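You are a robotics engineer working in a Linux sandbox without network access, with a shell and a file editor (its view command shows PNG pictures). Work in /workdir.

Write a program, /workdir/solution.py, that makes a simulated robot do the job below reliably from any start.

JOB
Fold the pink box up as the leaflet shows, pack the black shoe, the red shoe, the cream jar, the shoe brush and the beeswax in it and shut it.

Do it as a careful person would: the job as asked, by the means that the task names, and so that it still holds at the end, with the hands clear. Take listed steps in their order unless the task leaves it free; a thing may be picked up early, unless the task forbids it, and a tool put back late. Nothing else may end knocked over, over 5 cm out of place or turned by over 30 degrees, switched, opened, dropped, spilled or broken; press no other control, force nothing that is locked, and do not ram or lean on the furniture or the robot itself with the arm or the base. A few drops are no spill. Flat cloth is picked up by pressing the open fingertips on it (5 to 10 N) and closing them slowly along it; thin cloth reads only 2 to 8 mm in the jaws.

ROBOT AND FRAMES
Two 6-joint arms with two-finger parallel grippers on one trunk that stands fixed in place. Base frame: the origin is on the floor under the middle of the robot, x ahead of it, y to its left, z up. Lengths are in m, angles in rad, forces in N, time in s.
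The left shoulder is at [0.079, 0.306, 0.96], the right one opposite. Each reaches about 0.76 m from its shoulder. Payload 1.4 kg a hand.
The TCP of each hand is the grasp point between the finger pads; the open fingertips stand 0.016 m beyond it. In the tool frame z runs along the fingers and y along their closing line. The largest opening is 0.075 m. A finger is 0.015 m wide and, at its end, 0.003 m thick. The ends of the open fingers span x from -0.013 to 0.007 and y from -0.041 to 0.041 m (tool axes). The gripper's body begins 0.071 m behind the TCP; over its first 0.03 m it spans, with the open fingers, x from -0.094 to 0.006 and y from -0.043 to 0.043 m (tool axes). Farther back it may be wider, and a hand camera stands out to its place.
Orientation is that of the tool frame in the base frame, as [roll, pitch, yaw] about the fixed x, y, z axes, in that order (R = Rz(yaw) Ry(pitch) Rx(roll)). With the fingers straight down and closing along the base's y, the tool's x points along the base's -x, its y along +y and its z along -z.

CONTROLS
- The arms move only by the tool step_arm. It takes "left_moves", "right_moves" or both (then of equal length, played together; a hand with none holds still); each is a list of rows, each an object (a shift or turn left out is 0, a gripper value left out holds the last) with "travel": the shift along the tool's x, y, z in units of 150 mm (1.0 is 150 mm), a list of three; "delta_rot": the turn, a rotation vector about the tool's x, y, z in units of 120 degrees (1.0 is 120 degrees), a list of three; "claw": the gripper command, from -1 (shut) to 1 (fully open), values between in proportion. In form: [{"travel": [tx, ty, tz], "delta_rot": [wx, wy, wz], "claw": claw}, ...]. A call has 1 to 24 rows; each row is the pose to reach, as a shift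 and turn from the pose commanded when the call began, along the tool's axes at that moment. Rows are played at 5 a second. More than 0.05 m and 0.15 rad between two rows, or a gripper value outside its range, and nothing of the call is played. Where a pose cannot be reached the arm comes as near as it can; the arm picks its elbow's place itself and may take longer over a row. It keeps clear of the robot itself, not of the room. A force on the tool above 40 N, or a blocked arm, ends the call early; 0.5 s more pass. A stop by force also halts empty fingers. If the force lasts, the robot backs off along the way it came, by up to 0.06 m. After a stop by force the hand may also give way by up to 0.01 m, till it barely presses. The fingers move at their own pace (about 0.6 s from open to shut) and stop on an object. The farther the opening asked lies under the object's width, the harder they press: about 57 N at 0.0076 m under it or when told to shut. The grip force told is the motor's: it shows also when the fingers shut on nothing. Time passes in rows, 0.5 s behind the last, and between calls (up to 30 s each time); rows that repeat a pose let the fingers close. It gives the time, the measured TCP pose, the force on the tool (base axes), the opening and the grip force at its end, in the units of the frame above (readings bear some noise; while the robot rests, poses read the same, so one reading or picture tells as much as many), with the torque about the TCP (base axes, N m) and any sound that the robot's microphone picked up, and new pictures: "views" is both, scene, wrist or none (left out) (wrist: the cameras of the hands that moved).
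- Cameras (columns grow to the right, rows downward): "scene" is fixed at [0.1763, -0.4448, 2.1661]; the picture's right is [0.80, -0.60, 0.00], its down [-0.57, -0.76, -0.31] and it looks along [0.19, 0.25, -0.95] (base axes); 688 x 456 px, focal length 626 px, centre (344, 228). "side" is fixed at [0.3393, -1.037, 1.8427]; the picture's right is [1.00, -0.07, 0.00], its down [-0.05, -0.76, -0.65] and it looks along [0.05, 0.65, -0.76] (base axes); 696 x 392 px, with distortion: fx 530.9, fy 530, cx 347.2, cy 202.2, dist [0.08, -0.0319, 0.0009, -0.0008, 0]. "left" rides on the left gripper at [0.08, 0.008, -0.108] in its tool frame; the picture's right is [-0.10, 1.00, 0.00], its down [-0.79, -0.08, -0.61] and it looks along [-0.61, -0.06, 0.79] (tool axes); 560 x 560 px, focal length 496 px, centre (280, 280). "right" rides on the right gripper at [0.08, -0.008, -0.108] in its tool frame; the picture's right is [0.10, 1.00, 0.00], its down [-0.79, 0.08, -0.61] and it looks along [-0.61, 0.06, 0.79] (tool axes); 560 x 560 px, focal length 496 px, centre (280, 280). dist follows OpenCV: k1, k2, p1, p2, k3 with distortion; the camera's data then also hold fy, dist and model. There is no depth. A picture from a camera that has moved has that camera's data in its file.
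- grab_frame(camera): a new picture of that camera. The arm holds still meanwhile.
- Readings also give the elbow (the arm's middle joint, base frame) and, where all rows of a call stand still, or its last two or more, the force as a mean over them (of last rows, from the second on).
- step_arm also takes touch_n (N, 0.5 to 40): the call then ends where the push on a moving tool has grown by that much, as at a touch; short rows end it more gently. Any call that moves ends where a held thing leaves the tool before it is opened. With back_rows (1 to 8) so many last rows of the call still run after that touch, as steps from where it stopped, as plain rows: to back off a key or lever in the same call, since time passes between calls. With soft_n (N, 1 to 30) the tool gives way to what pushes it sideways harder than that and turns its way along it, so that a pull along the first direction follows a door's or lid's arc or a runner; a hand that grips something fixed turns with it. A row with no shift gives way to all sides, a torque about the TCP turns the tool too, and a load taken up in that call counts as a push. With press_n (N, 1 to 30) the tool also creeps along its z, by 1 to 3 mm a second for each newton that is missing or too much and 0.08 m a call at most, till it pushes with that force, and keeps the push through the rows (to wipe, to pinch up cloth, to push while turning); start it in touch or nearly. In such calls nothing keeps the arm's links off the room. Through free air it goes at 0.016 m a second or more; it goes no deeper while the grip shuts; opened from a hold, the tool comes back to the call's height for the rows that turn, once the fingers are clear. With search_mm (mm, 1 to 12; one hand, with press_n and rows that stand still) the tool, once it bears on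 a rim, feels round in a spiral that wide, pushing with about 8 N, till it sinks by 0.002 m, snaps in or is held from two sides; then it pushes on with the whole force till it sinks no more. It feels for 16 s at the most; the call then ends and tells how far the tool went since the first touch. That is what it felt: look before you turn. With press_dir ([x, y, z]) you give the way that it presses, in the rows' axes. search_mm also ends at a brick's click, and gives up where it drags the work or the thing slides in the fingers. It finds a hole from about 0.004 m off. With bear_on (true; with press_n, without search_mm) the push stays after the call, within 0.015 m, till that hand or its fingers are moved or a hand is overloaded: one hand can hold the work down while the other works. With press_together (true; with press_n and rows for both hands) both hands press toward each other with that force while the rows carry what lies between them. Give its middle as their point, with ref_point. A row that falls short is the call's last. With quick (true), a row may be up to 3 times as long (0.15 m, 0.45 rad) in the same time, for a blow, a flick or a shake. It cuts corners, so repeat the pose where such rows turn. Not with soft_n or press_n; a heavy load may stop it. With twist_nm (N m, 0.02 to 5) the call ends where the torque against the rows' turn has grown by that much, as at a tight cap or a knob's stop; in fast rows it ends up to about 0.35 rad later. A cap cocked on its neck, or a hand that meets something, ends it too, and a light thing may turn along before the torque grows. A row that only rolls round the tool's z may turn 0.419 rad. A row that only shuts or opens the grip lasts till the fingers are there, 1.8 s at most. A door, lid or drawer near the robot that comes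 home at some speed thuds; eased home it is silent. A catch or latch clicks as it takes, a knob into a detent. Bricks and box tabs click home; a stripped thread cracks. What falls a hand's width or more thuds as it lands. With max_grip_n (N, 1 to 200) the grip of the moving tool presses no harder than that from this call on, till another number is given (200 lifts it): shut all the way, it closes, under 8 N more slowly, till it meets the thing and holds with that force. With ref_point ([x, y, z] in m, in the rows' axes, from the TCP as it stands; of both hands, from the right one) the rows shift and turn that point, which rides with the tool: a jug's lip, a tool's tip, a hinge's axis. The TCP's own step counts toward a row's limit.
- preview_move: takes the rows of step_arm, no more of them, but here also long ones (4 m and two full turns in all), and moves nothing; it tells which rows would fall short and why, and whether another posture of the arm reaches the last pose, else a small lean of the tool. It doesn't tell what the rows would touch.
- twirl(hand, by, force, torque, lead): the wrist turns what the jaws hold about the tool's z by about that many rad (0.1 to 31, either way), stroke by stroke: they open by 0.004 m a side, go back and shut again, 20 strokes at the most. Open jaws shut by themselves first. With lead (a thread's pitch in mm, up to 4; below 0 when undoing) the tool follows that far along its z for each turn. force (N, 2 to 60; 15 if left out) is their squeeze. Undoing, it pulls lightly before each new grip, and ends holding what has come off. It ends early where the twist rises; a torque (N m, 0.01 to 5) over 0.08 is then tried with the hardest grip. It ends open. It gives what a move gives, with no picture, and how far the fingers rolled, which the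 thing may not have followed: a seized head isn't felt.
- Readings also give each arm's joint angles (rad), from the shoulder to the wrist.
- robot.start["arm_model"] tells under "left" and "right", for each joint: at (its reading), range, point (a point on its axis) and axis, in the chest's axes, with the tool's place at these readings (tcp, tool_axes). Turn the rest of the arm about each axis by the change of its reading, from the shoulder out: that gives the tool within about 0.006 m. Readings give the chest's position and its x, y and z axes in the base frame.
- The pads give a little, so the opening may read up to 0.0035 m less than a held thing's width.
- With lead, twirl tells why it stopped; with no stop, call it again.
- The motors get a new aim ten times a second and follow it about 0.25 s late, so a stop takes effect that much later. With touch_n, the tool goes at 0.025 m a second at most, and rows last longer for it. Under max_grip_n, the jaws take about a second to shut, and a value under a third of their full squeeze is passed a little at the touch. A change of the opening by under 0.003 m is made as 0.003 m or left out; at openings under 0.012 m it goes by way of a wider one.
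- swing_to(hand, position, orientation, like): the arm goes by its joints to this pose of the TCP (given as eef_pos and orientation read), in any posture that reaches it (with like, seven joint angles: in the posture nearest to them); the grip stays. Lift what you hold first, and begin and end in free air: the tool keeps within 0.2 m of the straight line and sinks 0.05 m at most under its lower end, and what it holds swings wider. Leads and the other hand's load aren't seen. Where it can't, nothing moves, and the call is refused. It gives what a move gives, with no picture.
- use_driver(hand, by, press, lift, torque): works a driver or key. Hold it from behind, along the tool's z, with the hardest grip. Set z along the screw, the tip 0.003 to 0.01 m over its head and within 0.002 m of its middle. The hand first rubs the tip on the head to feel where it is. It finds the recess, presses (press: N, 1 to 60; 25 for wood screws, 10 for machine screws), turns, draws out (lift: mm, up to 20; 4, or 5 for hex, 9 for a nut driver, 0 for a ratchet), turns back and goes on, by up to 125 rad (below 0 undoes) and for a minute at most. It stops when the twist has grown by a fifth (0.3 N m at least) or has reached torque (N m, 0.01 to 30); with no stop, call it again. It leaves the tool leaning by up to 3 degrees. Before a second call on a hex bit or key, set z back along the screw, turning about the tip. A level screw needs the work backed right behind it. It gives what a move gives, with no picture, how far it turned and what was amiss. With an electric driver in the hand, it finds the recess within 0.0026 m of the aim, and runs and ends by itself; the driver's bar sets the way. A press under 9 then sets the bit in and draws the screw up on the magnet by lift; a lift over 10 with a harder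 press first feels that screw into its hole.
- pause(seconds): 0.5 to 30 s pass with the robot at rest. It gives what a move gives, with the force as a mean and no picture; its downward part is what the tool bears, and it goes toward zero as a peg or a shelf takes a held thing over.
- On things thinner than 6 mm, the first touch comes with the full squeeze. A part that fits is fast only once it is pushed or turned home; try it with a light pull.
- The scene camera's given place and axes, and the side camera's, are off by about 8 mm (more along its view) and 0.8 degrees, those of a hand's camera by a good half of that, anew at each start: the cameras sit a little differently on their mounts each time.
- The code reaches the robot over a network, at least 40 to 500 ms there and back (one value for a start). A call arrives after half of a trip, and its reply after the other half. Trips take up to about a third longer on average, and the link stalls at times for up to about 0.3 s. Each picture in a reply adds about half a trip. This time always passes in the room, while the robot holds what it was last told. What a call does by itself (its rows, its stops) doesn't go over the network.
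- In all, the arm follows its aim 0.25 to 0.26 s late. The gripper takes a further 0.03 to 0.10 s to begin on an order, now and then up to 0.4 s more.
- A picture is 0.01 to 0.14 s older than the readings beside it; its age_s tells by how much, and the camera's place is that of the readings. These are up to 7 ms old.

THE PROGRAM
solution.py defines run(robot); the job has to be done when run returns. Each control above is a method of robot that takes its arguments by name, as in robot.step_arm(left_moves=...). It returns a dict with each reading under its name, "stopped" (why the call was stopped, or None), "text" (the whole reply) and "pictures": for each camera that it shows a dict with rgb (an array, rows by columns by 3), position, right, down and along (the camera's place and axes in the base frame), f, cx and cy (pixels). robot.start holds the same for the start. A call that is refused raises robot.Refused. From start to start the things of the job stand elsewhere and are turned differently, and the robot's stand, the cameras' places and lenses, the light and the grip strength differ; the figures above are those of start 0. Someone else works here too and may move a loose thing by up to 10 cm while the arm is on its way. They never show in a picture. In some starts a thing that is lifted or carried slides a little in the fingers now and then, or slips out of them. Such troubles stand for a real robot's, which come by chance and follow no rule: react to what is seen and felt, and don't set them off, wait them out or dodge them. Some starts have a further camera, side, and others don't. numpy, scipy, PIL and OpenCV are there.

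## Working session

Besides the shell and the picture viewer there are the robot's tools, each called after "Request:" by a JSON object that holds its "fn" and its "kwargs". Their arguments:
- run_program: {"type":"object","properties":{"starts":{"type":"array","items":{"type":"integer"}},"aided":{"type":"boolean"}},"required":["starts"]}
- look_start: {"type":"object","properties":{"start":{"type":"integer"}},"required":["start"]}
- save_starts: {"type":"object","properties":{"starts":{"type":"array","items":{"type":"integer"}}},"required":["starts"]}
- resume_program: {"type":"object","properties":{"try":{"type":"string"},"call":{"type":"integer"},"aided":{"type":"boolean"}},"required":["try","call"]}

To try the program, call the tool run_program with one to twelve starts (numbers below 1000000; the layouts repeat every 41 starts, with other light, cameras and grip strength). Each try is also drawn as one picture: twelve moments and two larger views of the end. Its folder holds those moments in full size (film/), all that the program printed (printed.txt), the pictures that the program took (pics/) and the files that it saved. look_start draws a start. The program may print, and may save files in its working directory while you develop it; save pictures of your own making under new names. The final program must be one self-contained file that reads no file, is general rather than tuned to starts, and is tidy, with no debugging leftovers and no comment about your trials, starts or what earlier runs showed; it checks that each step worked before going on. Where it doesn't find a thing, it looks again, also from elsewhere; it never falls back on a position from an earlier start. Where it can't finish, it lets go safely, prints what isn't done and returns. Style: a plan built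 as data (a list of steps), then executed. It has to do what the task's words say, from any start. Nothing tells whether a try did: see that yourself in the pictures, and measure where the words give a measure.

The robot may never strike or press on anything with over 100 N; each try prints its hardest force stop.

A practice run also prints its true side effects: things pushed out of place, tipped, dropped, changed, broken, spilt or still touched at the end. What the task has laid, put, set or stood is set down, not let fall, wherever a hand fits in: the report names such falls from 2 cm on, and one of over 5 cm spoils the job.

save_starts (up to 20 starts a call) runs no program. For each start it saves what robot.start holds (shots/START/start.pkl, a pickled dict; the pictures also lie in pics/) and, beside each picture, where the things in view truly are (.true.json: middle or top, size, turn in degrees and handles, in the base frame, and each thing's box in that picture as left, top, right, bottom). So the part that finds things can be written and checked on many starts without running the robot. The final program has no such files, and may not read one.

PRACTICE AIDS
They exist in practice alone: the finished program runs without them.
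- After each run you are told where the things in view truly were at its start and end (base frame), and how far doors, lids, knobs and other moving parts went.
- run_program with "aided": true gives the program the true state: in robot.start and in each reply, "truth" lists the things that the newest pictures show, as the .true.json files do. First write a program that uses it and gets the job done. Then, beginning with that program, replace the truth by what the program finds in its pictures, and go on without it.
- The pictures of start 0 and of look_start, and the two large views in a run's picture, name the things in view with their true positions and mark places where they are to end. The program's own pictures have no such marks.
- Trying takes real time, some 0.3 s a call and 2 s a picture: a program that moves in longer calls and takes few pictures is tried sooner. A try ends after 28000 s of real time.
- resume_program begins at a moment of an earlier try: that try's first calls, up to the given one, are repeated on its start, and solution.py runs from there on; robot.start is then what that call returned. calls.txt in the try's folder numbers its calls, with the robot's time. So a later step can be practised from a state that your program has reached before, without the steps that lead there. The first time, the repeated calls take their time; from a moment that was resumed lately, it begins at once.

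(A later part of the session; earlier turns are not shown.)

```bash
cd /workdir
sed -n '/^class Roll/,/^class LidStroke/p' src/g_fold.py; grep -n "^class\|^def" src/g_fold.py | sed -n '12,40p'
```

```text
class Roll(Finger):
    """The inner fingertip lifts the front wall by the inner wall's edge, pushes it over and presses it down inside."""

    WIDTH, TORQUE, BACK, GAP, LEAN = 87.6, 270.0, 2.7, 55.0, -2.0
    TOP, TOP_WIDTH = 41.1, 6.6

    def tip(self, x, z, force=(0, 0), gap=GAP, lean=LEAN):
        return self.at(x, z, lean, gap, force, inner=True)

    def beside(self, height, force=(0, 0), off=5.0):
        return self.tip(self.WIDTH + self.BACK + off, height - CARD / 2, force)

    def rising(self, angle, overlap, rest=None, peak=45):
        """The three panels rise as one, their edge so far up the finger's back; rest is where they spring back to."""
        need = np.interp(angle, (0, 22, 40, 85), (0, 300, 310, 220)) / self.WIDTH
        inward = min(8.0, max(need, 2.0) / max(sin(angle), 0.01))
        if rest:
            need *= np.clip((angle - rest) / (peak - rest), 0, 1)
            inward = need / sin(angle)
        lift = (need - inward * sin(angle)) / max(cos(angle), 0.3)
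        x, z = self.WIDTH * cos(angle) + CARD / 2 * sin(angle), self.WIDTH * sin(angle) - CARD / 2 * cos(angle)
        return self.tip(x + self.BACK + 0.17 * overlap, z - overlap, (-inward, lift))

    def tipping(self, angle, overlap):
        """The front wall stands against the sides, and the inner wall tips over by an angle."""
        radius = self.WIDTH - self.TOP - overlap
        along, across = np.array([-sin(angle), cos(angle)]), np.array([-cos(angle), -sin(angle)])
        x, z = (self.BACK, self.TOP) + radius * along - CARD / 2 * across
        force = np.interp(angle, (0, 28, 90), (0, 255, 210)) / radius
        ease = np.interp(angle, (45, 80), (0, 1))
        return self.tip(x + 2 * ease, z, (1.3 * ease - force * cos(angle), -force * sin(angle)))

    def astride(self, gap, z, press=0.0):
        """The jaws lie round the doubled wall."""
        return self.tip(-4.5 - max(gap - 9, 0) / 2, z, (0, -press), gap, 0)

    def outline(self):
        return [self.beside(60), self.rising(0, 0), self.rising(45, 3), self.tipping(28, 8), self.tipping(60, 8),
                self.tip(-30, 31, (1, -10), 42, 0), self.tip(-8, 5, (0, -22), 0, 0)]


def roll_ways(angles, name):
    frame = crease_frame(angles, name)
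    rolls = [Roll(frame, sense, pitch) for sense in (1, -1) for pitch in (-30, -20, -10, 0, 10, 20)]
    holding = holds([(x, 45) for x in (-35, 0, 35)], (70, 90, 110), (0, -3, -22))
    return [(Ways(rolls, surface(angles, FRONT)), Ways(holding, swept(angles, name, 90)))]


def loosen_front(roll):
    """Each stroke leaves the edge higher, so that the next gets farther under it."""
    arm, frame = roll.arm, roll.frame
    meet_edge(roll, 7)
    arm.move(*[roll.rising(angle, 0) for angle in (6, 12, 18, 20, 18, 12, 6)], roll.beside(4, (-2, 0), 0), roll.beside(4), step=4)
    show("rel", roll)
    roll.frame = frame
    meet_edge(roll, 5)
    arm.move(*[roll.rising(angle, 3) for angle in range(5, 46, 5)], step=5)
    show(45, roll)
    expect(roll.push()[0] < -1.5, "the front wall slipped off the finger")
    arm.move(*[roll.rising(angle, 3, 20) for angle in range(40, 9, -10)], step=10)


def raise_front(roll, rest):
    """Stand the front wall up from the angle at which it rests, and tip the inner wall over."""
    arm = roll.arm
    arm.move(roll.beside(6), step=10)
    arm.move(*[roll.rising(angle, 9, rest, rest + 22) for angle in (*range(12, 61, 4), *range(65, 96, 5))], step=8)
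    show(95, roll)
    for last in range(30, 91, 15):
        arm.move(*[roll.tipping(angle, 9) for angle in (last - 10, last - 5, last)], step=5)
        show(("tip", last), roll)
        expect(length(roll.push()) > 3, "the inner wall slipped off the finger")


def latch_front(cell, roll):
    """Press the inner wall down, pinch it home, and push it down under a light grip till its tabs click."""
    arm, clicks = roll.arm, cell.clicks
    for x, z, force in ((-30, 36, 8), (-30, 31, 10), (-28, 25, 10), (-26, 19, 9), (-23, 13, 7), (-23, 13, 10), (-23, 13, 13)):
        arm.move(roll.tip(x, z, (1, -force), 42, 0), step=4)
        show(("down", z), roll)
        if roll.place()[1] < 17:
            break
    for gap in (26, 20, 14):
        arm.move(*[roll.tip(1.5 - gap, 10, (0, 0), gap, 0)] * 2, step=4)
    for grip in (15, 13, 16, 14, 18, 12):
        with contextlib.suppress(Stuck):
            if arm.gap() > 10:
                arm.move(*[roll.astride(0, 10)] * 6, *[roll.astride(0, 5, 22)] * 4, step=4, max_grip_n=200)
                show("pinched", roll)
            if cell.clicks < clicks + 2:
                arm.move(*[roll.astride(0, 10)] * 2, *[roll.astride(20, 13)] * 4, step=4)
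                arm.move(*[roll.astride(0, 13)] * 8, step=4, max_grip_n=grip)
                arm.move(*[roll.astride(0, 5, 22)] * 4, step=4)
                show(("pushed", grip, arm.reading("grasp_force")), roll)
        if cell.clicks >= clicks + 2:
            for crease, angle in (("front wall", 90), ("wall top", 80), ("inner wall", 100)):
                cell.world.set_angle(crease, angle, 0.05)
            break
    arm.move(roll.astride(0, 6), *[roll.astride(28, 8)] * 4, step=4, max_grip_n=200)
    expect(cell.clicks >= clicks + 2, "the inner wall's tabs did not click into their slots")
    arm.move(roll.astride(28, 70))
    show("rel", roll)


def roll_front(cell, name, roll, hold):
    rest = cell.world.angle(name)
    with in_place(cell, roll, hold):
        cell.world.set_angle(name, 20, 30)
        if rest < 14:
            loosen_front(roll)
        raise_front(roll, max(rest, 18))
        latch_front(cell, roll)


class LidStroke(Finger):
126:class Clamp(Finger):
141:def bend_side_ways(angles, name):
147:def bend_side(cell, name, clamp):
168:def mix(before, after, share):
172:class Grip(Way):
199:def grip_ways(angles, name, peak, places, play, touched, holding, held=()):
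210:def ear_ways(angles, name):
218:def wing_ways(angles, name):
224:def flap_ways(angles, name):
229:def turn_flap(cell, name, grip, hold):
248:class Roll(Finger):
289:def roll_ways(angles, name):
296:def loosen_front(roll):
310:def raise_front(roll, rest):
322:def latch_front(cell, roll):
352:def roll_front(cell, name, roll, hold):
362:class LidStroke(Finger):
381:def raise_lid_ways(angles, name):
388:def raise_lid(cell, name, stroke, hold):
```

```bash
cd /workdir; for s in 135 128 132; do echo "#### $s"; awk '/STAGE 3/{p=1} p' runs/107_start$s/log.txt | awk '{print} /Setback/{n++} n==1{if(++k>3) exit}' | grep -v "^    see\|^CHECK\|== leg\|== station\|check\|== aside\|look \|astride\|gripped\|down miss\|hold miss" | sed -E 's/missing.*//' | tail -19 | cut -c1-170; done
```

```text
#### 135
  403 ('tip', 60) tip [-23.   66.3] P [-3.6  0.3 -7.3] g54.7/0 SL86 FL115 FR100 BL89 FW92 WT33 IW13
  404 ('tip', 75) tip [-23.8  58.7] P [-1.6  0.2 -8.1] g54.7/0 SL86 FL112 FR104 BL89 FW92 WT45 IW13
  405 ('tip', 90) tip [-24.9  52.4] P [-0.4  0.2 -9.1] g55.1/0 SL86 FL104 FR108 BL89 FW91 WT57 IW13
  406 ('down', 36) tip [-24.4  41.1] P [-0.2 -0.2 -9.7] g42.2/0 SL88 FL99 FR115 BL89 FW91 WT80 IW12
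  407 ('down', 31) tip [-24.3  39.4] P [ -0.5   0.  -12.9] g42.2/0 SL88 FL99 FR115 BL89 FW91 WT83 IW12
  408 ('down', 25) tip [-23.7  37.9] P [ -0.7   0.2 -14.3] g42.2/0 SL89 FL99 FR116 BL89 FW91 WT85 IW13
  409 ('down', 19) tip [-23.6  37.1] P [ -0.6   0.4 -15.1] g42.2/0 SL89 FL99 FR115 BL89 FW91 WT86 IW13
  410 ('down', 13) tip [-23.6  37.3] P [ -0.5   0.8 -15.1] g42.2/0 SL89 FL99 FR115 BL89 FW91 WT86 IW12
  411 ('down', 13) tip [-23.5  36.7] P [ -0.5   0.6 -17.9] g42.2/0 SL89 FL99 FR115 BL89 FW91 WT87 IW12
  412 ('down', 13) tip [-23.4  36.5] P [ -0.6   0.4 -20.7] g42.2/1 SL89 FL99 FR114 BL89 FW91 WT87 IW12
  417 pinched tip [-3.3 33. ] P [ -1.5   0.3 -31.5] g0.0/43 SL90 FL89 FR101 BL89 FW86 WT97 IW2
  421 ('pushed', 15, 26.8) tip [-3.4 33.3] P [ -1.6   0.3 -31.5] g0.0/27 SL90 FL89 FR94 BL89 FW84 WT98 IW3
  425 ('pushed', 13, 18.7) tip [-4.2 33.1] P [ -1.6   0.3 -31.4] g0.0/19 SL90 FL89 FR92 BL89 FW83 WT98 IW3
  429 ('pushed', 16, 9.6) tip [-4.2 32.9] P [ -1.6   0.3 -31.3] g0.0/10 SL90 FL89 FR89 BL89 FW79 WT98 IW5
  433 ('pushed', 14, 2.6) tip [-2.3 33.1] P [ -1.8   0.3 -31.5] g0.0/3 SL90 FL89 FR93 BL89 FW81 WT98 IW3
  437 ('pushed', 18, 26.5) tip [-4.5 32.8] P [ -1.6   0.2 -31.2] g0.0/26 SL90 FL89 FR92 BL89 FW84 WT98 IW3
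  441 ('pushed', 12, 0.5) tip [-2.6 33.3] P [ -1.8   0.5 -31.7] g0.0/0 SL90 FL89 FR91 BL89 FW82 WT98 IW2
Setback: the inner wall's tabs did not click into their slots
  survey [396.5  45.8  22. ] SL90 SR77 FL91 FR96 BL90 BR90 FW80 | 389 48 z741 yaw23 t0  
#### 128
  515 45 tip [64.2 58.3] P [-4.7 -0.1  0.2] g55.1/0 SL84 SR87 BL90 BR90 FW36 WT11 IW9
  519 95 tip [-3.3 76.5] P [-2.3  0.4  0.8] g55.1/0 SR87 FL90 FR90 BL90 BR90 FW91 WT7 IW6
  520 ('tip', 30) tip [-14.3  73.6] P [-5.9  0.3 -3.1] g54.8/0 SR87 FL104 FR112 BL90 BR90 FW92 WT16 IW12
  521 ('tip', 45) tip [-20.8  69.7] P [-5.4  0.4 -5. ] g55.1/0 SR87 FL104 FR113 BL90 BR90 FW92 WT28 IW12
  522 ('tip', 60) tip [-18.1  62.7] P [-4.6  0.4 -6.5] g55.1/0 SR87 FL104 FR113 BL90 BR90 FW92 WT32 IW12
  523 ('tip', 75) tip [-6.2 54.4] P [-4.2 -0.1 -7.4] g54.8/0 SR87 FL102 FR112 BL90 BR90 FW92 WT26 IW5
  524 ('tip', 90) tip [ 1.4 42.1] P [-3.9 -0.2 -6.8] g55.1/0 SR87 FL99 FR106 BL90 BR90 FW91 WT20 IW4
  525 ('down', 36) tip [ 3.8 33.5] P [-3.8 -0.6 -8.4] g41.1/0 SR87 FL95 FR100 BL90 BR90 FW91 WT20 IW4
  526 ('down', 31) tip [ 6.8 23.4] P [-3.9 -0.5 -8.9] g41.1/0 SR87 FL95 FR101 BL90 BR90 FW91 WT22 IW5
  527 ('down', 25) tip [ 8.5 18. ] P [-3.9 -0.5 -9.2] g41.1/0 SR87 FL98 FR103 BL90 BR90 FW91 WT24 IW5
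  528 ('down', 19) tip [10.9 13. ] P [-4.  -0.4 -8.5] g41.1/0 SR86 FL99 FR107 BL90 BR90 FW91 WT24 IW4
  533 pinched tip [13.4  3.8] P [ -2.2  -0.7 -22.1] g0.0/43 SR86 FL92 FR93 BL90 BR90 FW91 WT22 IW3
  537 ('pushed', 15, 43.0) tip [13.   4.1] P [ -2.3  -0.7 -22.1] g0.0/43 SR85 FL93 FR96 BL90 BR90 FW91 WT23 IW4
  541 ('pushed', 13, 39.7) tip [12.7  4.1] P [ -2.2  -0.6 -22.1] g0.0/40 FL97 FR101 BL90 BR90 FW91 WT22 IW3
  545 ('pushed', 16, 16.9) tip [11.9  3.9] P [ -2.1  -0.6 -22. ] g0.0/17 FL102 FR107 BL90 BR90 FW92 WT22 IW3
  549 ('pushed', 14, 36.9) tip [11.2  4. ] P [ -2.   -0.6 -22. ] g0.0/37 FL104 FR108 BL90 BR90 FW93 WT21 IW3
  553 ('pushed', 18, 38.1) tip [10.9  3.7] P [ -2.   -0.7 -21.9] g0.0/38 FL107 FR113 BL90 BR90 FW93 WT21 IW2
  557 ('pushed', 12, 26.4) tip [10.2  3.7] P [ -2.   -0.6 -21.9] g0.0/26 FL108 FR115 BL90 BR90 FW94 WT20 IW2
Setback: the inner wall's tabs did not click into their slots
#### 132
  452 45 tip [64.5 56.6] P [-4.5 -0.1  0.5] g54.1/0 SR82 FR89 BL83 BR89 FW36 WT10 IW9
  456 95 tip [-2.  77.7] P [-2.2 -0.1  0.4] g54.3/0 SR82 FL89 FR89 BR89 FW89 WT7 IW6
  457 ('tip', 30) tip [-19.   73.4] P [-4.9 -0.3 -2.9] g54.1/0 SR81 FL125 FR136 BR89 FW95 WT14 IW12
  458 ('tip', 45) tip [-25.7  71. ] P [-4.1 -0.1 -5.3] g54.3/0 SR75 FL140 FR148 BR89 FW101 WT14 IW12
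  459 ('tip', 60) tip [-23.1  62.9] P [-3.5  0.1 -6.2] g54.1/0 SR72 FL146 FR149 BR89 FW103 WT16 IW11
  460 ('tip', 75) tip [-11.8  52.9] P [-3.4  0.5 -6.5] g54.3/0 SR71 FL144 FR144 BR89 FW103 WT8 IW4
  461 ('tip', 90) tip [-5.5 39.9] P [-2.6  0.5 -5.4] g54.3/0 SR70 FL138 FR137 BR89 FW101 WT8 IW4
  462 ('down', 36) tip [-3.5 35.7] P [-2.7  0.6 -8.7] g41.3/0 SR70 FL131 FR131 BR89 FW100 WT8 IW5
  463 ('down', 31) tip [-0.3 18.9] P [-2.7  0.8 -6.2] g41.3/0 SR70 FL143 FR142 BR89 FW102 WT9 IW6
  464 ('down', 25) tip [ 2.3 11.6] P [-2.6  0.8 -5.7] g41.6/0 SR69 FL145 FR144 BR89 FW104 WT10 IW5
  469 pinched tip [2.8 2.1] P [  0.1   0.6 -20.7] g0.0/42 SR66 FL144 FR142 BR89 FW104 WT7
  472 ('pushed', 15, 33.9) tip [2.5 2.2] P [ -0.    0.7 -20.7] g0.0/34 SR66 FL146 FR142 BR89 FW105 WT8
  475 ('pushed', 13, 36.1) tip [2.7 2.1] P [ -0.    0.6 -20.7] g0.0/36 SR65 FL145 FR141 BR89 FW105 WT7
  478 ('pushed', 16, 24.3) tip [2.3 2.1] P [ -0.1   0.6 -20.8] g0.0/24 SR65 FL145 FR141 BR89 FW105 WT7
  481 ('pushed', 14, 30.2) tip [2.2 2.4] P [ -0.1   0.6 -20.9] g0.0/30 SR65 FL145 FR141 BR89 FW105 WT7
  484 ('pushed', 18, 33.0) tip [2.3 2.2] P [ -0.2   0.6 -20.9] g0.0/33 SR65 FL146 FR142 BR89 FW105 WT7
  487 ('pushed', 12, 32.2) tip [2.4 2.3] P [ -0.2   0.5 -21. ] g0.0/32 SR65 FL146 FR142 BR89 FW105 WT7
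Setback: the inner wall's tabs did not click into their slots
  survey [384.9  13.6 162.2] SL88 SR83 FL89 FR91 BL90 BR90 FW66 | 385 17 z741 yaw162 t0  
```

```bash
cd /workdir; cat > rl.py <<'E'
import re,sys,glob
# first roll of each run: angles before, and what happened
for d in sorted(sum([glob.glob(f'runs/{r}_start*') for r in sys.argv[1:]],[])):
    L=open(d+'/log.txt').read().split('\n'); ang={}
    i=next((i for i,l in enumerate(L) if l.startswith('== DO front wall')),None)
    if i is None: continue
    for l in L[:i]:
        if l.startswith('  survey'): bel=l.split(']')[1].split('|')[0]; l=l.split('|')[1]
        ang.update({k:int(v) for k,v in re.findall(r' (SL|SR|FL|FR)(-?\d+)',l.split('missing')[0])})
    j=next((j for j in range(i,len(L)) if L[j].startswith(('Setback','  survey'))),len(L))
    def g(tag):
        l=next((l for l in L[i:j] if tag in l),''); return ','.join(re.findall(r' (?:FL|FR|FW|WT)(-?\d+)',l))
    print(d[5:], 'true',*[ang.get(k) for k in('SL','SR','FL','FR')],'bel',*re.findall(r'(?:SL|SR|FL|FR)(-?\d+)',bel), L[i].split('Roll ')[1].split(' Hold')[0].replace('along0, ',''),'| 30:',g("('tip', 30)"),'60:',g("('tip', 60)"),'90:',g("('tip', 90)"),'FAIL' if L[j].startswith('Set') else 'ok',sum('pushed' in l for l in L[i:j]))
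E
python3 rl.py 104 105 106 107
```

```text
104_start0 true 88 86 89 90 bel 82 92 94 90 r{sense1, pitch0} | 30: 103,104,91,23 60: 104,103,91,44 90: 92,97,90,79 ok 2
104_start13 true 86 86 89 89 bel 89 89 90 92 r{sense1, pitch20} | 30: 100,99,91,20 60: 100,100,91,45 90: 94,93,89,77 ok 1
104_start21 true 87 85 86 89 bel 91 88 91 90 l{sense-1, pitch0} | 30: 105,103,91,18 60: 106,103,91,36 90: 93,96,89,74 ok 4
104_start22 true 86 86 89 90 bel 85 90 91 89 r{sense1, pitch10} | 30: 104,105,91,18 60: 105,107,91,39 90: 97,96,91,71 ok 2
104_start3 true 86 87 89 89 bel 84 90 89 91 r{sense1, pitch0} | 30: 107,107,91,16 60: 107,107,91,35 90: 95,94,91,68 ok 1
104_start4 true 86 86 89 89 bel 89 91 90 90 r{sense1, pitch10} | 30: 104,104,91,18 60: 104,106,91,44 90: 96,94,89,78 ok 1
104_start7 true 87 87 90 88 bel 94 91 90 90 r{sense1, pitch0} | 30: 106,106,91,21 60: 107,107,91,40 90: 95,94,90,79 ok 2
106_start104 true 86 87 90 89 bel 88 91 90 90 r{sense1, pitch0} | 30: 103,103,91,21 60: 103,103,91,46 90: 95,94,90,75 ok 2
106_start109 true 86 86 89 89 bel 92 84 91 95 l{sense-1, pitch0} | 30: 107,111,92,20 60: 107,111,92,38 90: 96,94,90,72 ok 1
106_start116 true 87 86 90 89 bel 91 90 90 90 l{sense-1, pitch10} | 30: 106,106,91,20 60: 107,108,91,41 90: 94,96,90,79 ok 1
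106_start120 true 86 86 90 89 bel 97 90 91 90 r{sense1, pitch0} | 30: 106,106,91,22 60: 106,106,91,38 90: 96,96,90,77 ok 1
106_start83 true 87 88 90 90 bel 95 93 90 91 r{sense1, pitch0} | 30: 106,106,91,17 60: 106,106,91,36 90: 93,92,90,75 ok 1
106_start85 true 86 87 89 89 bel 87 91 90 90 r{sense1, pitch0} | 30: 100,100,91,24 60: 100,100,91,41 90: 95,94,90,84 ok 2
106_start97 true 88 85 89 89 bel 92 88 90 90 l{sense-1, pitch10} | 30: 109,107,92,18 60: 109,107,92,40 90: 90,96,89,78 ok 2
107_start125 true 87 85 89 90 bel 92 88 91 90 l{sense-1, pitch0} | 30: 109,106,92,20 60: 109,106,92,39 90: 93,97,90,79 ok 2
107_start127 true 87 86 90 89 bel 91 89 89 91 r{sense1, pitch0} | 30: 107,107,92,20 60: 108,107,92,41 90: 93,96,90,76 ok 1
107_start128 true 84 87 90 90 bel 88 91 90 89 r{sense1, pitch0} | 30: 104,112,92,16 60: 104,113,92,32 90: 99,106,91,20 FAIL 6
107_start129 true 88 86 89 89 bel 92 92 90 90 l{sense-1, pitch0} | 30: 99,99,91,28 60: 99,99,91,49 90: 89,91,87,81 ok 1
107_start130 true 86 86 89 89 bel 91 90 90 90 r{sense1, pitch0} | 30: 106,108,92,20 60: 106,109,92,44 90: 97,94,89,82 ok 2
107_start131 true 88 85 90 89 bel 92 88 90 90 l{sense-1, pitch10} | 30: 108,104,92,23 60: 108,103,92,45 90: 90,94,87,80 ok 2
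107_start132 true 85 82 89 89 bel 89 88 92 90 l{sense-1, pitch0} | 30: 125,136,95,14 60: 146,149,103,16 90: 138,137,101,8 FAIL 6
107_start133 true 88 86 89 89 bel 92 89 90 92 r{sense1, pitch20} | 30: 110,107,92,17 60: 110,107,92,37 90: 92,97,90,74 ok 3
107_start135 true 87 73 89 89 bel 87 77 90 95 r{sense1, pitch0} | 30: 116,95,92,18 60: 115,100,92,33 90: 104,108,91,57 FAIL 6
107_start136 true 85 86 87 90 bel 89 88 92 90 l{sense-1, pitch0} | 30: 103,106,91,21 60: 103,108,91,41 90: 97,96,90,77 ok 1
107_start144 true 87 88 89 87 bel 86 92 91 89 r{sense1, pitch0} | 30: 103,103,91,19 60: 103,103,91,41 90: 93,92,90,77 ok 4
```

```bash
cd /workdir; cat > sd.py <<'E'
import re,sys,glob
# bends of the sides
for d in sorted(sum([glob.glob(f'runs/{r}_start*') for r in sys.argv[1:]],[])):
    L=open(d+'/log.txt').read().split('\n')
    for i,l in enumerate(L):
        if l.startswith('== DO') and 'Clamp' in l:
            k='SL' if 'left side' in l else 'SR'
            j=next((j for j in range(i,len(L)) if L[j].startswith('  survey')),len(L)-1); seg=L[i:j+1]
            def g(tag):
                m=next((re.search(r'tip \[(.*?)\].*?g([\d.]+)/(\d+)(?:.* '+k+r'(-?\d+))?',x) for x in seg if ' '+tag+' tip' in x),None)
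                return '%s g%s %s'%(','.join('%.0f'%float(v) for v in m[1].split()),m[2],m[4]) if m else '-'
            b,t=(re.search(k+r'(-?\d+)',x) for x in seg[-1].split('|')[:2])
            print(d[5:].replace('_start',':'),k,l.split('Clamp ')[1].replace('along0, ','').replace('sense','s').replace('pitch','p'),'|',g('clamped'),'|',g('over'),'| sq',*[x.split()[1][:3] for x in seg if 'squeezed' in x],'| end',t and t[1],'bel',b and b[1],*[x[9:32] for x in seg if x.startswith('Setb')])
E
python3 sd.py 107
```

```text
107:125 SL l{s1, p0} | -4,30 g1.9 71 | -19,12 g1.9 151 | sq 3.4 2.9 2.7 | end None bel 87
107:125 SR l{s-1, p0} | -2,25 g2.2 72 | -19,11 g1.9 151 | sq 3.4 2.9 2.7 | end None bel 90
107:127 SL r{s1, p0} | -5,25 g2.5 70 | -18,19 g1.9 149 | sq 3.2 3.0 3.0 | end 87 bel 81
107:127 SR r{s-1, p0} | 0,22 g2.2 73 | -19,16 g2.2 149 | sq 3.6 3.2 3.2 | end None bel 89
107:128 SL r{s1, p0} | 2,24 g4.1 45 | -17,23 g2.2 142 | sq 3.0 4.1 3.7 | end 84 bel 88
107:128 SR r{s-1, p0} | -4,24 g2.2 72 | -18,16 g2.2 148 | sq 3.3 3.0 3.0 | end None bel 82
107:129 SL r{s1, p0} | -4,27 g1.9 72 | -19,12 g2.2 151 | sq 3.5 2.9 2.6 | end 87 bel 90
107:129 SR r{s-1, p0} | -1,26 g2.6 72 | -20,18 g2.2 148 | sq 3.5 3.5 3.2 | end None bel 90
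107:130 SL r{s1, p0} | -6,28 g2.0 69 | -18,25 g2.2 144 | sq 3.2 3.0 2.8 | end 85 bel 89
107:130 SR r{s-1, p0} | -3,21 g2.4 73 | -18,9 g2.0 151 | sq 3.6 3.2 2.8 | end None bel 89
107:131 SL r{s-1, p0} | -2,25 g2.4 72 | -18,11 g2.0 151 | sq 3.4 3.1 2.7 | end None bel 88
107:131 SR r{s1, p0} | -6,29 g2.0 68 | -19,12 g2.0 151 | sq 3.1 3.1 3.1 | end 88 bel 92
107:132 SR l{s-1, p0} | 2,25 g3.6 49 | -18,25 g2.3 139 | sq 4.2 3.4 3.1 3.1 2.9 2.6 | end None bel 86
107:132 SL l{s1, p0} | -0,26 g2.1 72 | -23,19 g2.1 148 | sq 3.1 3.1 3.1 | end None bel 84
107:133 SL r{s1, p0} | -2,23 g1.9 73 | -22,18 g1.9 148 | sq 3.0 3.0 3.0 | end None bel 91
107:133 SR r{s-1, p0} | -1,27 g1.9 72 | -21,20 g2.2 147 | sq 3.0 3.0 3.0 | end None bel 86
107:135 SL r{s1, p0} | -6,27 g2.4 69 | -19,12 g2.0 151 | sq 3.1 2.7 2.7 | end 87 bel 90
107:135 SR r{s-1, p0} | -3,28 g2.4 69 | - | sq | end None bel 77 an arm cannot follow it
107:136 SR l{s-1, p0} | -3,29 g2.2 72 | -19,12 g2.0 151 | sq 3.9 3.2 2.7 | end None bel 90
107:136 SL l{s1, p0} | -3,28 g2.2 71 | -17,12 g2.0 151 | sq 3.2 2.9 2.7 | end None bel 86
107:144 SL r{s1, p0} | -2,29 g3.2 62 | - | sq 0.0 | end None bel 28 the left side is not be
107:144 SL r{s1, p0} | -0,28 g3.5 53 | - | sq 0.0 | end None bel 26 the left side is not be
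107:144 SL r{s1, p0} | -4,30 g2.9 63 | - | sq 0.0 | end None bel 31 the left side is not be
107:144 SL r{s1, p0} | 6,19 g8.3 38 | -18,15 g1.9 151 | sq 2.6 2.9 2.9 2.6 | end None bel 91
107:144 SR r{s-1, p0} | -2,23 g2.2 73 | -19,11 g2.2 150 | sq 2.9 2.6 | end None bel 88
107:160 SR r{s-1, p0} | -0,21 g2.3 73 | -20,8 g2.0 150 | sq 3.5 2.6 | end None bel 90
107:160 SL r{s1, p0} | -2,25 g4.3 53 | - | sq 0.0 | end None bel 6 the left side is not be
107:160 SL r{s1, p0} | 4,20 g2.0 74 | -18,9 g2.0 150 | sq 3.2 2.6 | end None bel 89
```

```bash
cd /workdir; for f in runs/107_start*/log.txt; do awk -v f=$f '/^== DO/{d=$0} /^== leg/{d=$0} /out of reach|REFUSED|stopped in row/{e=$0} /^Setback: (an arm|it found|a move)/{sub(/.*approached as far as the arm can:/,"",e); sub(/; the commanded.*/,"",e); gsub(/ at \[.*\] /," ",d); print substr(f,15,3), substr(d,4,88), "||", substr(e,1,110)}' $f; done
```

```text
125 leg [ 418.9 -166.2    7.2] [ 371.9 -124.5   79. ] 16 of 23 [(array([-105.,   88.]), 15), ||  row 1 (row 1: the arm would meet the other arm; short by 0.006 m and 0.017 rad)
125 DO red shoe score 18 Grasp l{}(0, -15, 0) c2 Grasp l{}(0, -15, 0) c5 || Setback: a move was stopped (stopped in row 5 (left hand): the held thing left the tool
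127 DO left side score 15 SideStroke r{sense1, along0, pitch20} Hold l{} ||   REFUSED 172 swing_to it found no way there; nothing moved
128 DO left side score 16 SideStroke r{sense1, along0, pitch0} Hold l{} ||  row 1 (row 1: the arm would meet the other arm; short by 0.004 m and 0.052 rad)
130 DO lid flap score 14 Grip r{pitch-15, sense-1, ahead0} Pinch l{} ||   REFUSED 496 swing_to it found no way there; nothing moved
130 DO lid flap score 14 Grip r{pitch-15, sense-1, ahead0} Pinch l{} ||   REFUSED 498 swing_to it found no way there; nothing moved
132 leg [392.   12.3 162.4] [320.  -30.  172.5] 6 of 6 right ||  row 1 (row 1: the arm can't take that pose from this posture; short by 0.0 m and 0.07 rad)
133 leg [ 307.1 -126.2  -72.1] [ 339.8 -103.8 -175.8] 22 of 35 [(array([-105.,   88.]), 30), ||  row 12 (row 12: the arm would meet the robot's body; short by 0.007 m and 0.0 rad)
133 DO right side score 16 SideStroke l{sense-1, along0, pitch20} Hold r{} || Setback: a move was stopped (stopped in row 2 (left hand): the arm was blocked (hand on something outside)
133 DO right side score 17 SideStroke l{sense-1, along0, pitch20} Hold r{} || Setback: a move was stopped (stopped in row 16 (left hand): the arm was blocked (hand on something outside)
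133 DO right back ear score 19 Grip l{pitch-90, sense1, ahead0} Hold r{} ||  row 3 (row 3: the arm would meet the other arm; short by 0.002 m and 0.07 rad)
135 DO right side score 14 Clamp r{sense-1, along0, pitch0} ||  row 1 (row 1: the arm can't take that pose from this posture; short by 0.0 m and 0.07 rad)
136 DO left back ear score 19 Grip r{pitch90, sense-1, ahead0} Hold l{} ||  row 3 (row 3: the arm would meet the other arm; short by 0.002 m and 0.07 rad)
160 DO left side score 11 SideStroke r{sense1, along0, pitch0} Hold l{} ||  row 2 (row 2: the arm would meet the other arm; short by 0.005 m and 0.017 rad)
```

```bash
cd /workdir && wc -l src/*.py && cp -r src old/src14
```

```text
   257 src/a_geom.py
    98 src/b_box.py
   219 src/c_arm.py
   295 src/d_see.py
   126 src/d_things.py
   217 src/e_start.py
   180 src/f_plan.py
   410 src/g_fold.py
   212 src/h_pack.py
   168 src/i_move.py
   176 src/j_shut.py
   184 src/k_run.py
  2542 total
```

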